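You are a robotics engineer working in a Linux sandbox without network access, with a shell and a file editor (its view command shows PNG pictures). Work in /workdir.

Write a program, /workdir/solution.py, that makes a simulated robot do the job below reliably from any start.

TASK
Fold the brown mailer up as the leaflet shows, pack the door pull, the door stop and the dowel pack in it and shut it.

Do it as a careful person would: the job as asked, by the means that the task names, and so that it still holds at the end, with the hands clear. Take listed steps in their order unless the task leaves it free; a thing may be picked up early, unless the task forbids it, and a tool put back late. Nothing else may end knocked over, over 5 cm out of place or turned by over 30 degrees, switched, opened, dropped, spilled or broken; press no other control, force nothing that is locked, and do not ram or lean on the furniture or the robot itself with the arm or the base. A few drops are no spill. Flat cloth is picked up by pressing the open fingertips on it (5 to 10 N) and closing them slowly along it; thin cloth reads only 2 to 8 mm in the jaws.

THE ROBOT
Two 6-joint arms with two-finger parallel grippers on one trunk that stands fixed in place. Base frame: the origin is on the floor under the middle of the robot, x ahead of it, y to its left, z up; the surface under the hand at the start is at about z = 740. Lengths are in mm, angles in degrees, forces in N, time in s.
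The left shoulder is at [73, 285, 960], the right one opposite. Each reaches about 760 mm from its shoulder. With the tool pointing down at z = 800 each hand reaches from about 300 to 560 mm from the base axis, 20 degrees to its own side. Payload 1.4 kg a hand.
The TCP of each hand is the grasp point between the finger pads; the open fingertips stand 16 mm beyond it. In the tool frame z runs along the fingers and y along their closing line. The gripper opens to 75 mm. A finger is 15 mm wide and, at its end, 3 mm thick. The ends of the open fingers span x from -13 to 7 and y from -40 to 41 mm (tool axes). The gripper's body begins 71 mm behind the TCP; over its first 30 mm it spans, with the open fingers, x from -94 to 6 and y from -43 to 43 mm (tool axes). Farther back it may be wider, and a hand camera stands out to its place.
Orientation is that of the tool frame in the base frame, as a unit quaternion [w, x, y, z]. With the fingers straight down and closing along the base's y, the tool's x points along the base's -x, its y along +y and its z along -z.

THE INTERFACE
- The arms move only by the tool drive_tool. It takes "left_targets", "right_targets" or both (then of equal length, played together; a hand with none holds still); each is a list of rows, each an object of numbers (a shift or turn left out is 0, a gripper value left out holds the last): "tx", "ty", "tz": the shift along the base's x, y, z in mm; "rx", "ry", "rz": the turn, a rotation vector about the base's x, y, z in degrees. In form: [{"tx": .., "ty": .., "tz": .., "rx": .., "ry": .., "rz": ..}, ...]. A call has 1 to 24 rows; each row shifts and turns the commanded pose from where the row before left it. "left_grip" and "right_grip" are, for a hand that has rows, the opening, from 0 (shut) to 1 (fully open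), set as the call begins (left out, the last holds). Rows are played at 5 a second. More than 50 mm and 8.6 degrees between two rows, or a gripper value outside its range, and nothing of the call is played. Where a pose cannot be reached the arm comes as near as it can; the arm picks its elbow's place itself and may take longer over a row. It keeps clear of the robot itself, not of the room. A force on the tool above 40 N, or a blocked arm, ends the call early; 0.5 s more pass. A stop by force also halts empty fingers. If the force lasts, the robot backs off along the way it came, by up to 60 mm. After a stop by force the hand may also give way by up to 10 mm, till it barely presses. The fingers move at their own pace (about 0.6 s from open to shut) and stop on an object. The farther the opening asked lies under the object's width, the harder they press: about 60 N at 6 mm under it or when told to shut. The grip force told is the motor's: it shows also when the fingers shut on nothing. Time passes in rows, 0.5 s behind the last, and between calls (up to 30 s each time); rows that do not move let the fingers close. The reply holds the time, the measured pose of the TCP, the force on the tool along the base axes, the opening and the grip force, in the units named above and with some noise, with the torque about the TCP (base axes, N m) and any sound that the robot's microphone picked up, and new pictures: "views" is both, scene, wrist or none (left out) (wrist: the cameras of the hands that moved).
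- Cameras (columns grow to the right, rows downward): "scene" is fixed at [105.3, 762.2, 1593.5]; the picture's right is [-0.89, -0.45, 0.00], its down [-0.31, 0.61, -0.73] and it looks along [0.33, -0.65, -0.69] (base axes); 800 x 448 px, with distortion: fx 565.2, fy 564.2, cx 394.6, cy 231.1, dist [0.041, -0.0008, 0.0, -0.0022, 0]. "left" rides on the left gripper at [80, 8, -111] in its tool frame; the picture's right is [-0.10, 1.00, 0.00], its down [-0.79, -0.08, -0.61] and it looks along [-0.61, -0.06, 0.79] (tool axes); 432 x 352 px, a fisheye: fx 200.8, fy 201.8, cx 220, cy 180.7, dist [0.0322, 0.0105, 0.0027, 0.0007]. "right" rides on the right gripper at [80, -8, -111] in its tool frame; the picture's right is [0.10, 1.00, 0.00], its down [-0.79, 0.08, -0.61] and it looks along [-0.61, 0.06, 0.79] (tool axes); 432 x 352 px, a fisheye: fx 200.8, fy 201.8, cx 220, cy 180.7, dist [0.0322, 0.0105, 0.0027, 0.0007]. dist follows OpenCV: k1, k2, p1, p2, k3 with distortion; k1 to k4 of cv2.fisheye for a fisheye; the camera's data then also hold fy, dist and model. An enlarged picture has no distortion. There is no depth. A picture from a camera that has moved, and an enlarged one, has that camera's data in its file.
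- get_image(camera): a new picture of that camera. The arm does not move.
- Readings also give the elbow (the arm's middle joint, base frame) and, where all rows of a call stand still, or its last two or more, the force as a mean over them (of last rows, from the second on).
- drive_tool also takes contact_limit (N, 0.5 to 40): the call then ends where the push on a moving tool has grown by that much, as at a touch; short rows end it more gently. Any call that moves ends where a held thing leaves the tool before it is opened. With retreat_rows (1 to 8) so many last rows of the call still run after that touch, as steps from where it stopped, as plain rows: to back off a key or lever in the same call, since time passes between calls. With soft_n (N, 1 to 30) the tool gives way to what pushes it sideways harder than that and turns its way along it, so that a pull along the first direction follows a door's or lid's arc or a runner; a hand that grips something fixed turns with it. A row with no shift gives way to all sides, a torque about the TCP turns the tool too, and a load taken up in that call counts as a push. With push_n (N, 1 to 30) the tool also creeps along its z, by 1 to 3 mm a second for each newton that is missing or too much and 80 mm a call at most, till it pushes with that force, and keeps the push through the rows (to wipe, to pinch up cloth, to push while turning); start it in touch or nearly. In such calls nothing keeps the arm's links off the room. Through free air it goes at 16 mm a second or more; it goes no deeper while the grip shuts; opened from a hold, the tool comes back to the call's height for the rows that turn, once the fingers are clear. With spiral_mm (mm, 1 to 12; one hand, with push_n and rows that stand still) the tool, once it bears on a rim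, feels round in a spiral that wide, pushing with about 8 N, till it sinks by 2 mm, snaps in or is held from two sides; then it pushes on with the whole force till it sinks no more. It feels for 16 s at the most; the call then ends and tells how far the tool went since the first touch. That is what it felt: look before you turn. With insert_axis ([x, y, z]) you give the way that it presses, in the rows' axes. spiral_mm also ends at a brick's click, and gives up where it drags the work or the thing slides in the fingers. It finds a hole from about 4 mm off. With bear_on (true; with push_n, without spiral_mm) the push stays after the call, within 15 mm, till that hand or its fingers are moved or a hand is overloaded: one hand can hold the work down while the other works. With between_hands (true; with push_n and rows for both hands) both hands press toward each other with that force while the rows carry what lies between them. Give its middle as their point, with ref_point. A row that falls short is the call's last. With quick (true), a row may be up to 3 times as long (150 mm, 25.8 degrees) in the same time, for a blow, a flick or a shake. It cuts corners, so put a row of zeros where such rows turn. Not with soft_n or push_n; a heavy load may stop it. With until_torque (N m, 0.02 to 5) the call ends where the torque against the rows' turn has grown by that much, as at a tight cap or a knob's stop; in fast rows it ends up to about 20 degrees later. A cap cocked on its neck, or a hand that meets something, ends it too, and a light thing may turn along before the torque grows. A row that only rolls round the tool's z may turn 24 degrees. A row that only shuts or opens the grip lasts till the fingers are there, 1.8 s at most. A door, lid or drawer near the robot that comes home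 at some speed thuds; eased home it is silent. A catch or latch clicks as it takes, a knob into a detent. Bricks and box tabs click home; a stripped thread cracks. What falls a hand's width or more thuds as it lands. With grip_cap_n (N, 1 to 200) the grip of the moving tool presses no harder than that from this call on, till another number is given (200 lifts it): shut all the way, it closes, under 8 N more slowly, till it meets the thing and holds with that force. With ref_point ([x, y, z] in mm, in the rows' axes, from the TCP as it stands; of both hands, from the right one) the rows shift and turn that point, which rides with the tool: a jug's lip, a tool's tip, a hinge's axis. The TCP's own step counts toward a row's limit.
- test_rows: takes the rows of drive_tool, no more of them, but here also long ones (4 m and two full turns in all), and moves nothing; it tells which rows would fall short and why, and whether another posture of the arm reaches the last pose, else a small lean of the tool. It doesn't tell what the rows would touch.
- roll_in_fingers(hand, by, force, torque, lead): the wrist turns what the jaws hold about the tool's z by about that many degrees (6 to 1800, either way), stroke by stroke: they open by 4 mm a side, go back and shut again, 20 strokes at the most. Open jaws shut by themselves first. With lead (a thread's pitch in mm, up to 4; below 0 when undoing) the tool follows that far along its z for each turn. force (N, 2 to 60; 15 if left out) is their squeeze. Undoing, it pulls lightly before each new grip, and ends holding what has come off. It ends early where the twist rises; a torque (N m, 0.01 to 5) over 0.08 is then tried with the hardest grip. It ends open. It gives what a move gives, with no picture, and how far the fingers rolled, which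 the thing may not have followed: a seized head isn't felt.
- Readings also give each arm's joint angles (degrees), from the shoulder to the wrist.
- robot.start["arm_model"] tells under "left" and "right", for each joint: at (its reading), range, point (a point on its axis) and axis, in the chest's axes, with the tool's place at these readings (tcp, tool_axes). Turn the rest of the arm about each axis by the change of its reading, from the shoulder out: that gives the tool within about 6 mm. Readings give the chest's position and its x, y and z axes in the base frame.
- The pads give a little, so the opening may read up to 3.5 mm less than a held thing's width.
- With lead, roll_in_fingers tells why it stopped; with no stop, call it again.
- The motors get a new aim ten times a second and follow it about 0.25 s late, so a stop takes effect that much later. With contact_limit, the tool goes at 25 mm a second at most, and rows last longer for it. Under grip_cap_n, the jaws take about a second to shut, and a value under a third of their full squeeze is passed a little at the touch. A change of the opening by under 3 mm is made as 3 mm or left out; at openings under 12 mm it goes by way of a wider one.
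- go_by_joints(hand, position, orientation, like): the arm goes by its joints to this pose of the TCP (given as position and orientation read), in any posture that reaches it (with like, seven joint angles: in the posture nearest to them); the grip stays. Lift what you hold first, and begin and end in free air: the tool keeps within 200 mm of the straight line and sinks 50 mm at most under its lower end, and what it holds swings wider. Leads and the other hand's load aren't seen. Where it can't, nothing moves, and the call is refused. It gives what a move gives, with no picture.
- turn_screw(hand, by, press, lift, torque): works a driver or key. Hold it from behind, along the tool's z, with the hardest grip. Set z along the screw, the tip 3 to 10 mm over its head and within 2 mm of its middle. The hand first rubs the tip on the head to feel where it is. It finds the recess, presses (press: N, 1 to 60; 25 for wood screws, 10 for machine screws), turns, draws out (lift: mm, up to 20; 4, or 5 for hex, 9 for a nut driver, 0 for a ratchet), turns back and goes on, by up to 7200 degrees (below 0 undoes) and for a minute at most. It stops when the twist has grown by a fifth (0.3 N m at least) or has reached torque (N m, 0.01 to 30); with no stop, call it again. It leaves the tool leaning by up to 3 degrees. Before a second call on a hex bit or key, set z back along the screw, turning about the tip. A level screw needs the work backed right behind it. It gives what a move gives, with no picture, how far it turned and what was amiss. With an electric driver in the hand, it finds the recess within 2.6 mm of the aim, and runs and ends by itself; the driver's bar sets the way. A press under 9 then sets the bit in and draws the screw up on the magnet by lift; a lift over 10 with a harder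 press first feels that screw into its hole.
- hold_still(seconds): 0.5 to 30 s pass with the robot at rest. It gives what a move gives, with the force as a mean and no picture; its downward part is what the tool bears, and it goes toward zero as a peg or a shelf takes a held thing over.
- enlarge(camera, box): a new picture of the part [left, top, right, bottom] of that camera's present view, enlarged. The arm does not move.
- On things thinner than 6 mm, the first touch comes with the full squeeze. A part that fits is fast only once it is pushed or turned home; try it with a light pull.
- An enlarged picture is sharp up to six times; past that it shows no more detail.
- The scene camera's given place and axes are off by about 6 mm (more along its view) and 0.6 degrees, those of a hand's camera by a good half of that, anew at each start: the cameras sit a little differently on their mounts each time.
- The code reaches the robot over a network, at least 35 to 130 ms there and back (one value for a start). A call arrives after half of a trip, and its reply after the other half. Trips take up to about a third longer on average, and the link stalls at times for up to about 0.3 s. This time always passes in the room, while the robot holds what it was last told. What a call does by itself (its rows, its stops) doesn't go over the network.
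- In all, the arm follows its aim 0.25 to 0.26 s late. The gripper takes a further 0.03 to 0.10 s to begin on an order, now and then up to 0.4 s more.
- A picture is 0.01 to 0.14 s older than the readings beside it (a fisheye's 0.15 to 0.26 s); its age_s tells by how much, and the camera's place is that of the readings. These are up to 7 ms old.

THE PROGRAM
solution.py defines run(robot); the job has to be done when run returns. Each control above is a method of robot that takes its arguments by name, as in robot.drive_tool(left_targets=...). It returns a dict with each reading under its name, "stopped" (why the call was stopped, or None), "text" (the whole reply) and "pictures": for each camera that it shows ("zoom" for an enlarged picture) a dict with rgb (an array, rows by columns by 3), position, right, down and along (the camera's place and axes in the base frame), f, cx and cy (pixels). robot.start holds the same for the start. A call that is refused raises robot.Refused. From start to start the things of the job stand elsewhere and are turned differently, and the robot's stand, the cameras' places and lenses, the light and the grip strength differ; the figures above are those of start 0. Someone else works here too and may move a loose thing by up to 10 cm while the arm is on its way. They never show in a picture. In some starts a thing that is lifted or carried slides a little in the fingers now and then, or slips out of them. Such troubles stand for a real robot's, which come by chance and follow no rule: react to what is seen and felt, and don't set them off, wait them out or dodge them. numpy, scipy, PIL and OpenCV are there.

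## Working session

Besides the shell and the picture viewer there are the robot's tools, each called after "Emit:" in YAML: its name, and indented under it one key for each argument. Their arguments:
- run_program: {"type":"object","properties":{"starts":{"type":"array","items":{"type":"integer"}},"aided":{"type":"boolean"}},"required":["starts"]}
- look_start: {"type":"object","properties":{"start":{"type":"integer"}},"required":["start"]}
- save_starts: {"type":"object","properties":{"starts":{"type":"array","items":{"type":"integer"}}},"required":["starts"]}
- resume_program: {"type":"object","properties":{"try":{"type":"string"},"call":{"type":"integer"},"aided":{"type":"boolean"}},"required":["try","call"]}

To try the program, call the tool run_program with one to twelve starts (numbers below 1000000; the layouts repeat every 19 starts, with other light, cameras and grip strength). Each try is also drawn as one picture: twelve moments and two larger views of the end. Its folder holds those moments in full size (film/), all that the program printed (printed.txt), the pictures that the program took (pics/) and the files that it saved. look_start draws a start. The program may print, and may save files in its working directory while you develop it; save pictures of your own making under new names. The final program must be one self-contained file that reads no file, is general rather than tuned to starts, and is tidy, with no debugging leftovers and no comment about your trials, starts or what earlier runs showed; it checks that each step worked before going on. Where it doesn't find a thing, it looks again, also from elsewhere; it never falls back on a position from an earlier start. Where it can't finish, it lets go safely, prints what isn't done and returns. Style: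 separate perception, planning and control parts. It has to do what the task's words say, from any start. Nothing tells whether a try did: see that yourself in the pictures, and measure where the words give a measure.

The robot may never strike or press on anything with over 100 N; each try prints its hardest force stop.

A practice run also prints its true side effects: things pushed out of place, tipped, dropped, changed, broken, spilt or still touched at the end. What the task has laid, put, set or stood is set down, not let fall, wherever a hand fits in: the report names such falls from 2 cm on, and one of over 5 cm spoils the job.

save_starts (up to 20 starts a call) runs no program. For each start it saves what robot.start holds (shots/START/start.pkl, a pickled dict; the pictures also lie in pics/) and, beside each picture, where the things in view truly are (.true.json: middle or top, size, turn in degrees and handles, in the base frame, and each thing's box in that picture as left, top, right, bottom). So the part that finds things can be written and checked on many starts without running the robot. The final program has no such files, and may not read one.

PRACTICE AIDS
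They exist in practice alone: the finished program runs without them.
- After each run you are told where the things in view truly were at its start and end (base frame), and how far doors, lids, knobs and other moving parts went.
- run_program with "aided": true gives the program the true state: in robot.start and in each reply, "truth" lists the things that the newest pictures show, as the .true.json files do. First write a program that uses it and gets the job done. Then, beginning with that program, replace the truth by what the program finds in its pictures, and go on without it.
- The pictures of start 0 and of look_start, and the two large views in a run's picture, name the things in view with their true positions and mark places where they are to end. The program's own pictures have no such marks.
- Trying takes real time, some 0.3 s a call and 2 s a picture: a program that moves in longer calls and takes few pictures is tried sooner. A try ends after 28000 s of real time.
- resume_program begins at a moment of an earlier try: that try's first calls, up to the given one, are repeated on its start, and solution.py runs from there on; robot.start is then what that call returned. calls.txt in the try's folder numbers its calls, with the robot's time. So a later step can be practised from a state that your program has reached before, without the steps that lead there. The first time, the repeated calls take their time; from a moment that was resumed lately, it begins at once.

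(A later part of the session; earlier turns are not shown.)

```bash
cd /workdir && ls && cat b.sh && wc -l core.py motion.py sight.py base.py steps.py devx.py y?.py && cat y9.py
```

```text
a1.py
a2.py
a3.py
a4.py
a5.py
a6.py
b.sh
base.py
build.py
check.py
core.py
ctl.py
d.sh
d2.sh
dev.py
devx.py
dry.py
e1.py
e10.py
e11.py
e2.py
e3.py
e4.py
e5.py
e6.py
e7.py
e8.py
e9.py
g1.py
g10.py
g11.py
g12.py
g13.py
g14.py
g15.py
g16.py
g17.py
g18.py
g19.py
g2.py
g20.py
g21.py
g22.py
g23.py
g24.py
g25.py
g26.py
g27.py
g28.py
g29.py
g3.py
g30.py
g31.py
g32.py
g33.py
g34.py
g35.py
g36.py
g37.py
g38.py
g4.py
g5.py
g6.py
g7.py
g8.py
g9.py
geo.py
kin.py
model.py
mont.py
motion.py
motion_new.py
opt.py
opt2.py
pics
pv.py
runs
s17.py
shots
sight.py
solution.py
start0
steps.py
t1.py
t2.py
tape.py
tmp
tp.py
tv.py
tv2.py
v.sh
v1.py
vis.py
x1.py
x10.py
x11.py
x12.py
x2.py
x3.py
x4.py
x5.py
x6.py
x7.py
x8.py
x9.py
y1.py
y2.py
y3.py
y4.py
y5.py
y6.py
y7.py
y8.py
y9.py
python3 build.py core.py motion.py sight.py base.py steps.py devx.py "$@"
  224 core.py
  272 motion.py
  217 sight.py
  101 base.py
   78 steps.py
   29 devx.py
   28 y1.py
   51 y2.py
   35 y3.py
   46 y4.py
   28 y5.py
   61 y6.py
   55 y7.py
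   61 y8.py
   58 y9.py
 1344 total
def wings(H):
    L,R=H.arms
    def st(tag):
        for a in H.arms:H.show(a,tag)
        H.look('right',take=False)
    for a in H.arms:
        p,r=wing_pose(H.box,a);a.use();a.open(32);H.travel(a,p-55*r[:,2],r);H.go()
    for a in H.arms:a.line(*wing_pose(H.box,a),speed=60)
    H.go(still=1)
    for a in H.arms:a.open(0)
    H.go(still=5,grip_cap_n=20);st('gripped')
    for part in([(w,0) for w in np.linspace(0,96,17)[1:]],[(96,l) for l in np.linspace(0,39,11)[1:]]):
        for w,l in part:
            H.box=H.box.folded({'left wing':w,'right wing':w,'lid':l})
            for a in H.arms:a.line(*wing_pose(H.box,a),speed=200,spin=45)
        H.go(still=2);st((w,l))
    b=H.box
    for f in np.linspace(0,1,13)[1:]:
        H.box=Mailer(b.x+f*(524-b.x),b.y+f*(80-b.y),b.yaw+f*(-85-b.yaw),{**b.folds,'left wing':96-6*f,'right wing':96-6*f,'lid':39+f})
        for a in H.arms:a.line(*wing_pose(H.box,a),rows=1)
    H.go(still=3);st('peak')
    def leave(a):
        a.open(22);H.go(still=3);H.look('right',take=False);p,r=a.planned();a.line(p-27*r[:,2]+5*UP,speed=80);a.line(p-30*r[:,2]+30*UP+way(H,a,(70,0,0)),turn(H.box.rot@U,-12)@r,speed=80);H.go()
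    L.brace();leave(R);H.look('right');b=H.box
    R.open(34);p,r=tuck_grip(b);H.travel(R,p-45*r[:,2],r);R.line(p,speed=60);H.go(still=1);H.show(R,'at tuck');H.look('right',take=False)
    R.open(0);H.go(still=5,grip_cap_n=20);H.show(R,'gripped');leave(L);H.look('left',take=False)
    for a in np.linspace(0,56,9)[1:]:R.line(*tuck_grip(b.folded({'lid':38,'tuck':a})),speed=100)
    H.go(still=1);H.show(R,'folded');H.expect(lid=38,tuck=56);H.look('right')
def tuck_grip(b,dl=92,u=57,r=46):
    p,fr=b.on('tuck',u,261.4+r);e1,e2=fr[:,0],fr[:,1]
    return p,axes(-(cos(dl)*e1+sin(dl)*e2),sin(dl)*e1-cos(dl)*e2)
def vee(b,arm,l,a,r1=52,r2=27,lean=42,u=-48):
    b=b.folded({'lid':l,'tuck':a});p1=b.on('tuck',u,261.4+r1,1.5)[0];p2=b.on('lid',u,261.4-r2,1.5)[0];y=unit(p2-p1);e=b.rot@U;z=np.cross(y,e);e=-arm.side*e
    return (p1+p2)/2,axes(z*cos(lean)-e*sin(lean),e),np.linalg.norm(p2-p1),z
def tuck(H):
    L,R=H.arms;b=H.box;L.point=np.array([6.,0,16])
    def st(tag):H.show(L,tag);H.look('left',take=False)
    l0,a0=b.folds['lid'],b.folds['tuck'];p,r,g,z=vee(b,L,l0,a0);L.open(g);H.travel(L,p-35*z,r);H.settle(L);st('over');L.line(p-8*z,speed=50);L.line(p+z,speed=20);L.line(force=1.5*z,rows=1);H.go(still=1);st('landed')
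    L.open(g-4);H.go(still=2,grip_cap_n=20);st('nipped')
    R.open(20);H.go(still=3);H.look('left',take=False);p,r=R.planned();R.line(p-28*r[:,2]+4*UP);R.line(p-32*r[:,2]+b.rot@[110,0,70],turn(b.rot@U,-25)@r);H.go();H.look('left',take=False)
    K=np.array([(l0,a0,1.5),(40,78,1.5),(42,98,1),(46,116,1),(56,116,1),(66,116,1)],float)
    for k0,k1 in zip(K,K[1:]):
        for f in np.linspace(0,1,6)[1:]:
            l,a,F=k0+f*(k1-k0);p,r,g,z=vee(b,L,l,a);L.line(p,r,F*z)
            if f==.4:H.go();L.open(vee(b,L,*k1[:2])[2])
        H.go(still=1,grip_cap_n=20);st((k1[:2],g))
    L.open(g+22);H.go(still=3);st('open');p,r=L.planned();L.line(p-60*r[:,2],force=NO_FORCE);H.go(still=2);H.expect(lid=65,tuck=100);H.look('left');H.look('scene')
    L.use();L.open(0)
def shut(H):
    R,L=H.arms;b=H.box;l0=b.folds['lid'];rot=b.rot@hand(70,72)
    on=lambda l,off:(b.folded({'lid':l}).on('lid',0,137+100,off)[0],rot)
    H.travel(R,*on(l0,30));R.line(*on(l0,3),speed=60)
    for l in np.linspace(l0,91,6)[1:]:R.line(*on(l,1.5),force=-3*UP,speed=40)
    H.go(still=2);H.show(R);H.look('left',take=False)
    R.line(force=-9*UP,rows=3);H.go(still=2);H.show(R);H.look('left',take=False)
    R.line(force=NO_FORCE,rows=3);R.line(*on(90,70),speed=60);H.go(still=3);H.look('left',take=False);dwell(H,10);H.look('left');H.look('scene')
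def run(robot):
    H=part5(robot);H.look('right');wings(H);tuck(H);H.rest(H.right);shut(H)
```

```bash
cd /workdir && cat core.py motion.py
```

```text
import copy

import cv2
import numpy as np
from scipy.ndimage import gaussian_filter, map_coordinates
from scipy.optimize import least_squares
from scipy.spatial import cKDTree
from scipy.spatial.transform import Rotation, Slerp

TABLE = 740.0
UP = np.array([0.0, 0.0, 1.0])


def unit(v):
    v = np.asarray(v, float)
    return v / np.linalg.norm(v)


def cos(a):
    return np.cos(np.radians(a))


def sin(a):
    return np.sin(np.radians(a))


def heading(v):
    return np.degrees(np.arctan2(v[1], v[0]))


def wrap(a, period=360):
    return (a + period / 2) % period - period / 2


def turn(axis, angle):
    """Rotation matrix for an angle about a unit axis."""
    x, y, z = axis
    c, s = cos(angle), sin(angle)
    k = 1 - c
    return np.array([[c + x * x * k, x * y * k - z * s, x * z * k + y * s],
                     [y * x * k + z * s, c + y * y * k, y * z * k - x * s],
                     [z * x * k - y * s, z * y * k + x * s, c + z * z * k]])


def from_rotvec(v):
    return Rotation.from_rotvec(np.radians(v)).as_matrix()


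def to_rotvec(rot):
    return np.degrees(Rotation.from_matrix(rot).as_rotvec())


def from_quat(q):
    return Rotation.from_quat([q[1], q[2], q[3], q[0]]).as_matrix()


def axes(fingers, camera):
    """Tool orientation from the way the fingers point and the side on which the camera sits."""
    z = unit(fingers)
    x = unit(np.asarray(camera, float) - z * (np.asarray(camera, float) @ z))
    return np.column_stack([x, np.cross(z, x), z])


def slope(azimuth, dip):
    """Direction toward an azimuth and down by an angle."""
    return np.array([cos(azimuth) * cos(dip), sin(azimuth) * cos(dip), -sin(dip)])


def leaning(azimuth, tilt=0, roll=0):
    """Tool orientation with the fingers tilted from straight down toward an azimuth."""
    return turn(UP, azimuth) @ turn((0, 1, 0), -tilt) @ np.diag([-1.0, 1, -1]) @ turn(UP, roll)


class Chain:
    """Kinematics of one arm."""
    JOINTS = [0, 1, 3, 4, 5, 6]
    STRETCHED = np.array([[180], [180], [158], [180], [180], [180]])

    def __init__(self, model, chest=(0, 0, 960.0)):
        self.at = np.array(model['at'])[self.JOINTS]
        self.range = np.minimum(np.array(model['range'])[self.JOINTS], self.STRETCHED)
        self.points = np.array(model['point'])[self.JOINTS] + chest
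        self.axes = np.array([unit(model['axis'][j]) for j in self.JOINTS])
        self.tcp = np.array(model['tcp']) + chest
        self.rot = Rotation.from_matrix(np.array(model['tool_axes']).T).as_matrix()

    def corrected(self, errors):
        """This chain with offsets in its six joints and a tilt of its mount."""
        chain, tilt, foot = copy.copy(self), from_rotvec(errors[6:9]), self.points[0]
        chain.at = self.at - errors[:6]
        chain.points, chain.tcp = foot + (self.points - foot) @ tilt.T, foot + tilt @ (self.tcp - foot)
        chain.axes, chain.rot = self.axes @ tilt.T, tilt @ self.rot
        return chain

    def links(self, q):
        """TCP, tool axes, and a point and the direction of each joint axis."""
        rot, shift, points, directions = np.eye(3), np.zeros(3), [], []
        for point, axis, angle in zip(self.points, self.axes, q - self.at):
            points.append(rot @ point + shift)
            directions.append(rot @ axis)
            step = turn(axis, angle)
            shift = shift + rot @ (point - step @ point)
            rot = rot @ step
        return rot @ self.tcp + shift, rot @ self.rot, np.array(points), np.array(directions)

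    def pose(self, q):
        return self.links(q)[:2]

    def solve(self, tcp, rot, q, steps=60):
        """Joint angles for a pose, sought from q, and by how much they miss it."""
        low, high = self.range.T
        best, damping = None, 100.0
        for _ in range(steps):
            p, r, points, directions = self.links(q)
            error = np.r_[tcp - p, 200 * np.radians(to_rotvec(rot @ r.T))]
            miss = np.linalg.norm(error)
            if best is None or miss < best[1]:
                best = q, miss, error, np.c_[np.cross(directions, p - points), 200 * directions].T
                damping = max(100.0, damping / 3)
            else:
                damping *= 6
            q, miss, error, jac = best
            if miss < 0.05 or damping > 1e7:
                break
            push = jac.T @ error
            jac = jac * ~(((q <= low) & (push < 0)) | ((q >= high) & (push > 0)))
            step = np.degrees(jac.T @ np.linalg.solve(jac @ jac.T + damping * np.eye(6), error))
            q = np.clip(q + step * 25 / max(25, np.abs(step).max()), low, high)
        return best[:2]


def mailer_panels():
    """Outline, hinge and parent of each panel, in the plane of the flat blank: u across, v toward the lid."""
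    panels = {}

    def add(name, parent, pivot, axis, outline):
        panels[name] = dict(parent=parent, pivot=np.array([*pivot, 0.0]), axis=np.array([*axis, 0.0]),
                            outline=np.array(outline, float))

    def both(half):
        return half + [(-u, v) for u, v in half[::-1]]

    add('base', None, (0, 0), (1, 0), both([(108.3, -64), (108.3, 64)]))
    add('front', 'base', (0, -64), (-1, 0),
        both([(0.1, -126), (6, -127.5), (10, -132), (11, -136.5), (105.3, -136.5), (105.3, -64)]))
    add('back', 'base', (0, 64), (1, 0), both([(105.3, 64), (105.3, 137)]))
    add('lid', 'back', (0, 137), (1, 0), both([(97.3, 137), (97.3, 261.4)]))
    add('tuck', 'lid', (0, 261.4), (1, 0),
        both([(93, 261.4), (93, 306), (91.3, 314.4), (86.6, 321.6), (79.4, 326.3), (71, 328)]))
    flaps = [
        ('front ear', 'front', 105, [(105, -135), (140, -132.5), (165, -119.3), (165, -71), (161, -67.3), (105, -67.3)]),
        ('back ear', 'back', 105, [(105, 67.3), (161, 67.3), (165, 71), (165, 119.3), (140, 132.5), (105, 135)]),
        ('outer', 'base', 108.3, [(108.3, -65.2), (181.3, -65.2), (181.3, 65.2), (108.3, 65.2)]),
        ('top', 'outer', 181.3, [(181.3, -61.3), (188.1, -61.2), (188.1, 61.2), (181.3, 61.3)]),
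        ('inner', 'top', 188.1, [(188.1, -61.2), (259.7, -58.2), (259.7, 58.2), (188.1, 61.2)]),
        ('wing', 'lid', 97.1, [(97.1, 139), (107, 140), (118, 144), (129, 151), (141, 162), (152, 175.5),
                               (162, 191), (162, 231), (97.1, 254)])]
    for side, s in (('right', 1), ('left', -1)):
        for name, parent, u, outline in flaps:
            parent = parent if parent in panels else f'{side} {parent}'
            add(f'{side} {name}', parent, (s * u, 0), (0, -s), [(s * a, b) for a, b in outline][::s])
    return panels


PANELS = mailer_panels()
CARD = 3.0


def inside(outline, points):
    """Which points lie in a polygon."""
    x, y = points[..., 0, None], points[..., 1, None]
    a, b = outline, np.roll(outline, -1, 0)
    slope = (b[:, 0] - a[:, 0]) / (b[:, 1] - a[:, 1] + 1e-12)
    return (((a[:, 1] > y) != (b[:, 1] > y)) & (x < a[:, 0] + slope * (y - a[:, 1]))).sum(-1) % 2 == 1


def fill(outline, step):
    """Points that cover a polygon and its rim."""
    low, high = outline.min(0), outline.max(0)
    grid = np.stack(np.meshgrid(*[np.arange(a + step / 2, b, step) for a, b in zip(low, high)]), -1).reshape(-1, 2)
    rim = [np.linspace(a, b, 1 + int(np.linalg.norm(b - a) / step), endpoint=False)
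           for a, b in zip(outline, np.roll(outline, -1, 0))]
    points = np.vstack([grid[inside(outline, grid)], *rim])
    return np.c_[points, np.zeros(len(points))]


SURFACES = {name: fill(panel['outline'], 9) for name, panel in PANELS.items()}


class Mailer:
    """Where the mailer lies and how far each crease is folded."""

    def __init__(self, x, y, yaw, folds=None):
        self.x, self.y, self.yaw = x, y, yaw
        self.folds = dict(folds or {})
        self.rot = turn(UP, yaw)
        self.origin = np.array([x, y, TABLE])

    def point(self, local):
        return self.origin + np.asarray(local, float) @ self.rot.T

    def local(self, point):
        return (np.asarray(point, float) - self.origin) @ self.rot

    def folded(self, folds):
        return Mailer(self.x, self.y, self.yaw, {**self.folds, **folds})

    def frames(self):
        """Rotation and shift that take each panel's mid-plane from the flat blank into the room."""
        frames = {'base': (self.rot, self.origin + UP * CARD / 2)}
        for name, panel in PANELS.items():
            if panel['parent']:
                rot, shift = frames[panel['parent']]
                fold = turn(panel['axis'], self.folds.get(name, 0))
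                frames[name] = rot @ fold, shift + rot @ (panel['pivot'] - fold @ panel['pivot'])
        return frames

    def on(self, name, u, v, off=0.0):
        """Place of a point of the flat blank that rides with a panel, off its outer face, and the panel's axes."""
        rot, shift = self.frames()[name]
        return rot @ [u, v, -off] + shift, rot

    def cloud(self):
        return np.vstack([SURFACES[name] @ rot.T + shift for name, (rot, shift) in self.frames().items()])
from core import *

FINGERTIP = 16.0
JAW = 75.0
NO_FORCE = np.zeros(3)
SHELF = 162, 852
ESCAPES = (0, 0), (60, 0), (130, 0), (210, 0), (290, 0), (20, 70), (90, 90)


class Setback(Exception):
    """A step did not go as planned."""


def hand_spheres(gap):
    """Centres, in the tool frame, and radii of spheres that cover the gripper and its camera."""
    spheres = [(x, s * (gap / 2 + r / 2), FINGERTIP - h, r) for s in (1, -1)
               for h, back, r in ((4, -4, 4), (12, -10, 4), (22, -17, 5), (36, -30, 8), (52, -48, 11), (64, -70, 12))
               for x in np.linspace(back, 6.5 - r, 1 + int((6.5 - back) / (1.6 * r)))]
    wide = max(41, gap / 2 + 22) - 12
    spheres += [(x, y, -70, 14) for x in np.linspace(-82, -6, 5) for y in np.linspace(-wide, wide, 5)]
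    spheres += [(-44, 0, z, 38) for z in (-100, -130, -160)] + [(x, 0, -128, 12) for x in (10, 30, 50)]
    return np.array(spheres + [(88, 0, -120, 26)])


class Arm:
    """Turns wanted fingertip poses and forces into joint aims that allow for soft joints, friction and play."""
    STIFFNESS = np.array([80, 80, 80, 10, 10, 10.0])
    FRICTION = np.array([0.35, 1.25, 0.88, 0.7, 0.82, 0.52])
    PLAY = np.array([0.19, 0.06, 0.05, 0.08, 0.1, 0.0])

    def __init__(self, name, start):
        self.name = name
        self.side = 1 if name == 'left' else -1
        self.stated = self.chain = Chain(start['arm_model'][name])
        self.bias = np.array([0, 0, -0.25, 0, 0, 0])
        self.point = np.array([0, 0, FINGERTIP])
        self.grip = None
        self.adrift = False
        self.read(start)
        self.restart()

    def read(self, reply):
        rough = np.array(reply[self.name + '_joint angles'])[Chain.JOINTS]
        self.reading = self.stated.solve(np.array(reply[self.name + '_position']),
                                         from_quat(reply[self.name + '_orientation']), rough, steps=4)[0]
        self.gap = reply[self.name + '_finger_gap']
        self.load = np.array(reply[self.name + '_wrist_force'])

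    def restart(self):
        """Plan on from where the arm stands."""
        self.aim = self.wanted = self.farthest = self.reading
        self.sense = np.zeros(6)
        self.force = NO_FORCE
        self.queue = []

    @property
    def q(self):
        """The joint angles, which trail their motors by the play."""
        return self.reading - self.PLAY * self.sense

    def pose(self, q=None):
        """Place of the working point, and the tool axes."""
        tcp, rot = self.chain.pose(self.q if q is None else q)
        return tcp + rot @ self.point, rot

    def planned(self):
        return self.pose(self.wanted)

    def solve(self, place, rot, q):
        return self.chain.solve(place - rot @ self.point, rot, q)

    def posture(self, place, rot):
        """Joint readings for a pose, wherever the arm stands now, and by how much they miss it."""
        azimuth = heading(place - self.chain.points[0])
        best = None
        for roll in (0, -80, 80):
            found = self.solve(place, rot, np.array([azimuth, 50, 60, 40, 90, roll]))
            best = found if best is None or found[1] < best[1] else best
            if best[1] < 0.1:
                break
        return best

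    def step(self, q, force):
        moved = q - self.farthest
        self.sense = np.where((moved * self.sense <= 0) & (np.abs(moved) > 0.15), np.sign(moved), self.sense)
        self.farthest = np.where(moved * self.sense > 0, q, self.farthest)
        self.wanted, self.force = q, force
        self.send(self.FRICTION * self.sense)

    def send(self, lead, counter=NO_FORCE, at=NO_FORCE):
        tcp, rot, points, directions = self.chain.links(self.wanted)
        torque = (np.cross(directions, tcp + rot @ self.point - points) @ self.force
                  + np.cross(directions, at - points) @ counter) / 1000
        aim = self.wanted + self.bias + lead + self.PLAY * self.sense + np.degrees(torque / self.STIFFNESS)
        self.queue.append(np.clip(aim, self.chain.range[:, 0] + 0.3, self.chain.range[:, 1] - 0.3))

    def brace(self, counter=NO_FORCE, at=NO_FORCE):
        """Queue a row in which the arm stands firm in its friction and answers a force at some point."""
        self.send(0, counter, at)

    def line(self, place=None, rot=None, force=None, speed=120, spin=35, rows=1):
        """Queue a straight move of the working point, ending with this force on what it touches."""
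        p0, r0 = self.planned()
        f0 = self.force
        shift = np.zeros(3) if place is None else place - p0
        swing = np.zeros(3) if rot is None else to_rotvec(rot @ r0.T)
        force = f0 if force is None else np.asarray(force, float)
        rows = int(max(rows, np.ceil(5 * max(np.linalg.norm(shift) / speed, np.linalg.norm(swing) / spin) - 0.02)))
        for f in np.arange(1, rows + 1) / rows:
            q, miss = self.solve(p0 + f * shift, from_rotvec(f * swing) @ r0, self.wanted)
            if miss > 2: say('   IK miss', self.name, round(miss, 1), p0 + f * shift, q)
            if miss > 15:
                raise Setback(f'the {self.name} arm cannot reach there')
            self.step(q, f0 + f * (force - f0))

    def spheres(self, q):
        """Centres and radii of spheres that cover the arm from the elbow on."""
        tcp, rot, points, directions = self.chain.links(q)
        hand = hand_spheres(self.gap if self.grip is None else max(self.gap, self.grip * JAW))
        links = np.r_[np.linspace(points[2], points[3], 9), [points[4], points[4] - 42 * directions[4]]]
        return np.r_[tcp + hand[:, :3] @ rot.T, links], np.r_[hand[:, 3], np.full(len(links), 38)]

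    def room(self, q, things, beside=None, beyond=0):
        """Least distance of the arm, from so far behind the fingertips on, to things, table, shelf and the other arm."""
        points, sizes = self.spheres(q)
        counted = np.linalg.norm(points - self.pose(q)[0], axis=1) >= beyond
        points, sizes = points[counted], sizes[counted]
        gaps = [things.query(points)[0], points[:, 2] - TABLE,
                np.hypot(np.maximum(points[:, 0] - SHELF[0], 0), np.maximum(points[:, 2] - SHELF[1], 0))]
        if beside is not None:
            gaps.append((np.linalg.norm(points[:, None] - beside[0], axis=-1) - beside[1]).min(1) - 20)
        return (np.min(gaps, 0) - sizes).min()

    def margin(self, q):
        """Degrees left to the nearest joint limit."""
        return np.abs(q[:, None] - self.chain.range).min()

    def route(self, stations):
        """Postures, a row apart, of an eased move by the joints through some postures."""
        stations = np.array([self.wanted, *stations])
        poses = [self.pose(q) for q in stations]
        rows = [0.01 + max(np.abs(qb - qa).max() / 6, np.linalg.norm(b[0] - a[0]) / 32,
                           np.linalg.norm(to_rotvec(b[1] @ a[1].T)) / 6)
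                for qa, qb, a, b in zip(stations, stations[1:], poses, poses[1:])]
        marks, count = np.r_[0, np.cumsum(rows)], 3 + int(sum(rows))
        at = marks[-1] * (1 - cos(180 * np.arange(1, count + 1) / count)) / 2
        return np.stack([np.interp(at, marks, joint) for joint in stations.T], 1)

    def correct(self):
        """Queue a nudge that takes out what is left of the error at the end of a free move."""
        error = self.wanted - self.q
        sense = np.where(np.abs(error) > 0.1, np.sign(error), self.sense)
        nudge = np.where(np.abs(error) > 0.1, error + 0.8 * (self.FRICTION + self.PLAY) * (sense - self.sense), 0)
        self.queue.append(self.aim + nudge)
        self.sense, self.farthest = sense, self.wanted

    def use(self, finger=None, gap=None):
        """Work with the middle of the fingertips, or with the one fingertip that lies toward a direction."""
        across = 0 if finger is None else np.sign(self.planned()[1][:, 1] @ finger) * (self.gap if gap is None else gap) / 2
        self.point = np.array([0, across, FINGERTIP])

    def open(self, gap):
        self.grip = float(np.clip(gap / JAW, 0, 1))


def rest_pose(arm):
    """Where an arm waits: high, on its own side and out of the other's way."""
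    return np.array([250, 470 * arm.side, 960.0]), leaning(35 * arm.side)


class Rig:
    """Plays the queued moves of both arms."""

    def __init__(self, robot):
        self.robot = robot
        self.left, self.right = Arm('left', robot.start), Arm('right', robot.start)
        self.arms = self.left, self.right

    def other(self, arm):
        return self.left if arm is self.right else self.right

    def note(self, reply):
        for arm in self.arms:
            arm.read(reply)
        return reply

    def go(self, still=0, **options):
        arms = [arm for arm in self.arms if arm.queue or arm.grip is not None]
        if not arms:
            return None
        count = max(1, max(len(arm.queue) for arm in arms)) + still
        rows = {arm: [] for arm in arms}
        for i in range(count):
            steps = {}
            for arm in arms:
                p0, r0 = arm.stated.pose(arm.aim)
                arm.aim = arm.queue[i] if i < len(arm.queue) else arm.aim
                p1, r1 = arm.stated.pose(arm.aim)
                steps[arm] = np.r_[p1 - p0, to_rotvec(r1 @ r0.T)]
            parts = 1 + int(max(max(np.linalg.norm(s[:3]) / 49, np.linalg.norm(s[3:]) / 8.5) for s in steps.values()))
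            for arm in arms:
                rows[arm] += [dict(zip(('tx', 'ty', 'tz', 'rx', 'ry', 'rz'), (steps[arm] / parts).tolist()))] * parts
        options.update({arm.name + '_grip': arm.grip for arm in arms if arm.grip is not None})
        for arm in arms:
            arm.queue, arm.grip = [], None
        for i in range(0, len(rows[arms[0]]), 24):
            reply = self.note(self.robot.drive_tool(**{a.name + '_targets': rows[a][i:i + 24] for a in arms}, **options))
            if reply['stopped'] or 'short' in reply['text']:
                say('   STOP', reply['stopped'], [l for l in reply['text'].split(chr(10)) if 'short' in l or 'stop' in l])
                for arm in arms:
                    arm.restart()
                    arm.adrift = True
                raise Setback('a move was cut short')
        return reply

    def anchor(self, arm):
        """In free air, tell the robot anew where the arm is to be, since a stop leaves that uncertain."""
        tcp, rot = arm.stated.pose(arm.aim)
        x, y, z, w = Rotation.from_matrix(rot).as_quat()
        self.note(self.robot.go_by_joints(hand=arm.name, position=tcp.tolist(), orientation=[w, x, y, z],
                                          like=np.insert(arm.aim, 2, 0).tolist()))
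        arm.adrift = False

    def obstacles(self):
        return np.zeros((1, 3))

    def travel(self, arm, place, rot):
        """Queue a move through free air, by the first of some ways that keeps clear of everything."""
        goal, miss = arm.posture(place, rot)
        if miss > 15:
            say('   IK miss travel', arm.name, round(miss, 1), place, goal)
            raise Setback(f'the {arm.name} arm cannot reach there')
        things, other = cKDTree(self.obstacles()), self.other(arm)
        beside, start = other.spheres(other.wanted), arm.planned()[0]

        def room(q):
            return arm.room(q, things, beside)

        def raised(q, height, back):
            p, r = arm.pose(q)
            return arm.solve(p + height * UP - back * r[:, 2], r, q)[0]

        ends = room(arm.wanted), room(goal)
        home = arm.posture(*rest_pose(arm))[0]
        outs, ins = ([raised(q, *escape) for escape in ESCAPES] for q in (arm.wanted, goal))
        ways = [[]] + [[a, *via, b] for via in ([], [home], [raised(home, 130, 0)]) for a in outs for b in ins]
        least, best = 14, None
        for way in sorted(ways, key=lambda way: np.abs(np.diff([arm.wanted, *way, goal], axis=0)).max(1).sum()):
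            route, lack = arm.route([*way, goal]), 0
            for q in route[np.argsort(np.arange(len(route)) % 4, kind='stable')]:
                here = arm.pose(q)[0]
                need = min(30, ends[0] + 0.2 * np.linalg.norm(here - start), ends[1] + 0.2 * np.linalg.norm(here - place))
                lack = max(lack, (need - room(q)) * 20 / max(need, 12))
                if lack >= least:
                    break
            else:
                least, best = lack, route
            if least < 3:
                break
        if least >= 3 or min(ends) < 3: say('   TRAVEL', arm.name, 'lack', float(least), 'ends', *ends)
        if best is None:
            raise Setback(f'the {arm.name} arm finds no free way')
        for q in best:
            arm.step(q, NO_FORCE)

    def settle(self, arm, tolerance=1.5):
        """Play what is queued and bring the arm onto its planned place."""
        self.go(still=2)
        for _ in range(3):
            if np.linalg.norm(arm.pose()[0] - arm.planned()[0]) > tolerance:
                arm.correct()
                self.go(still=2)
```

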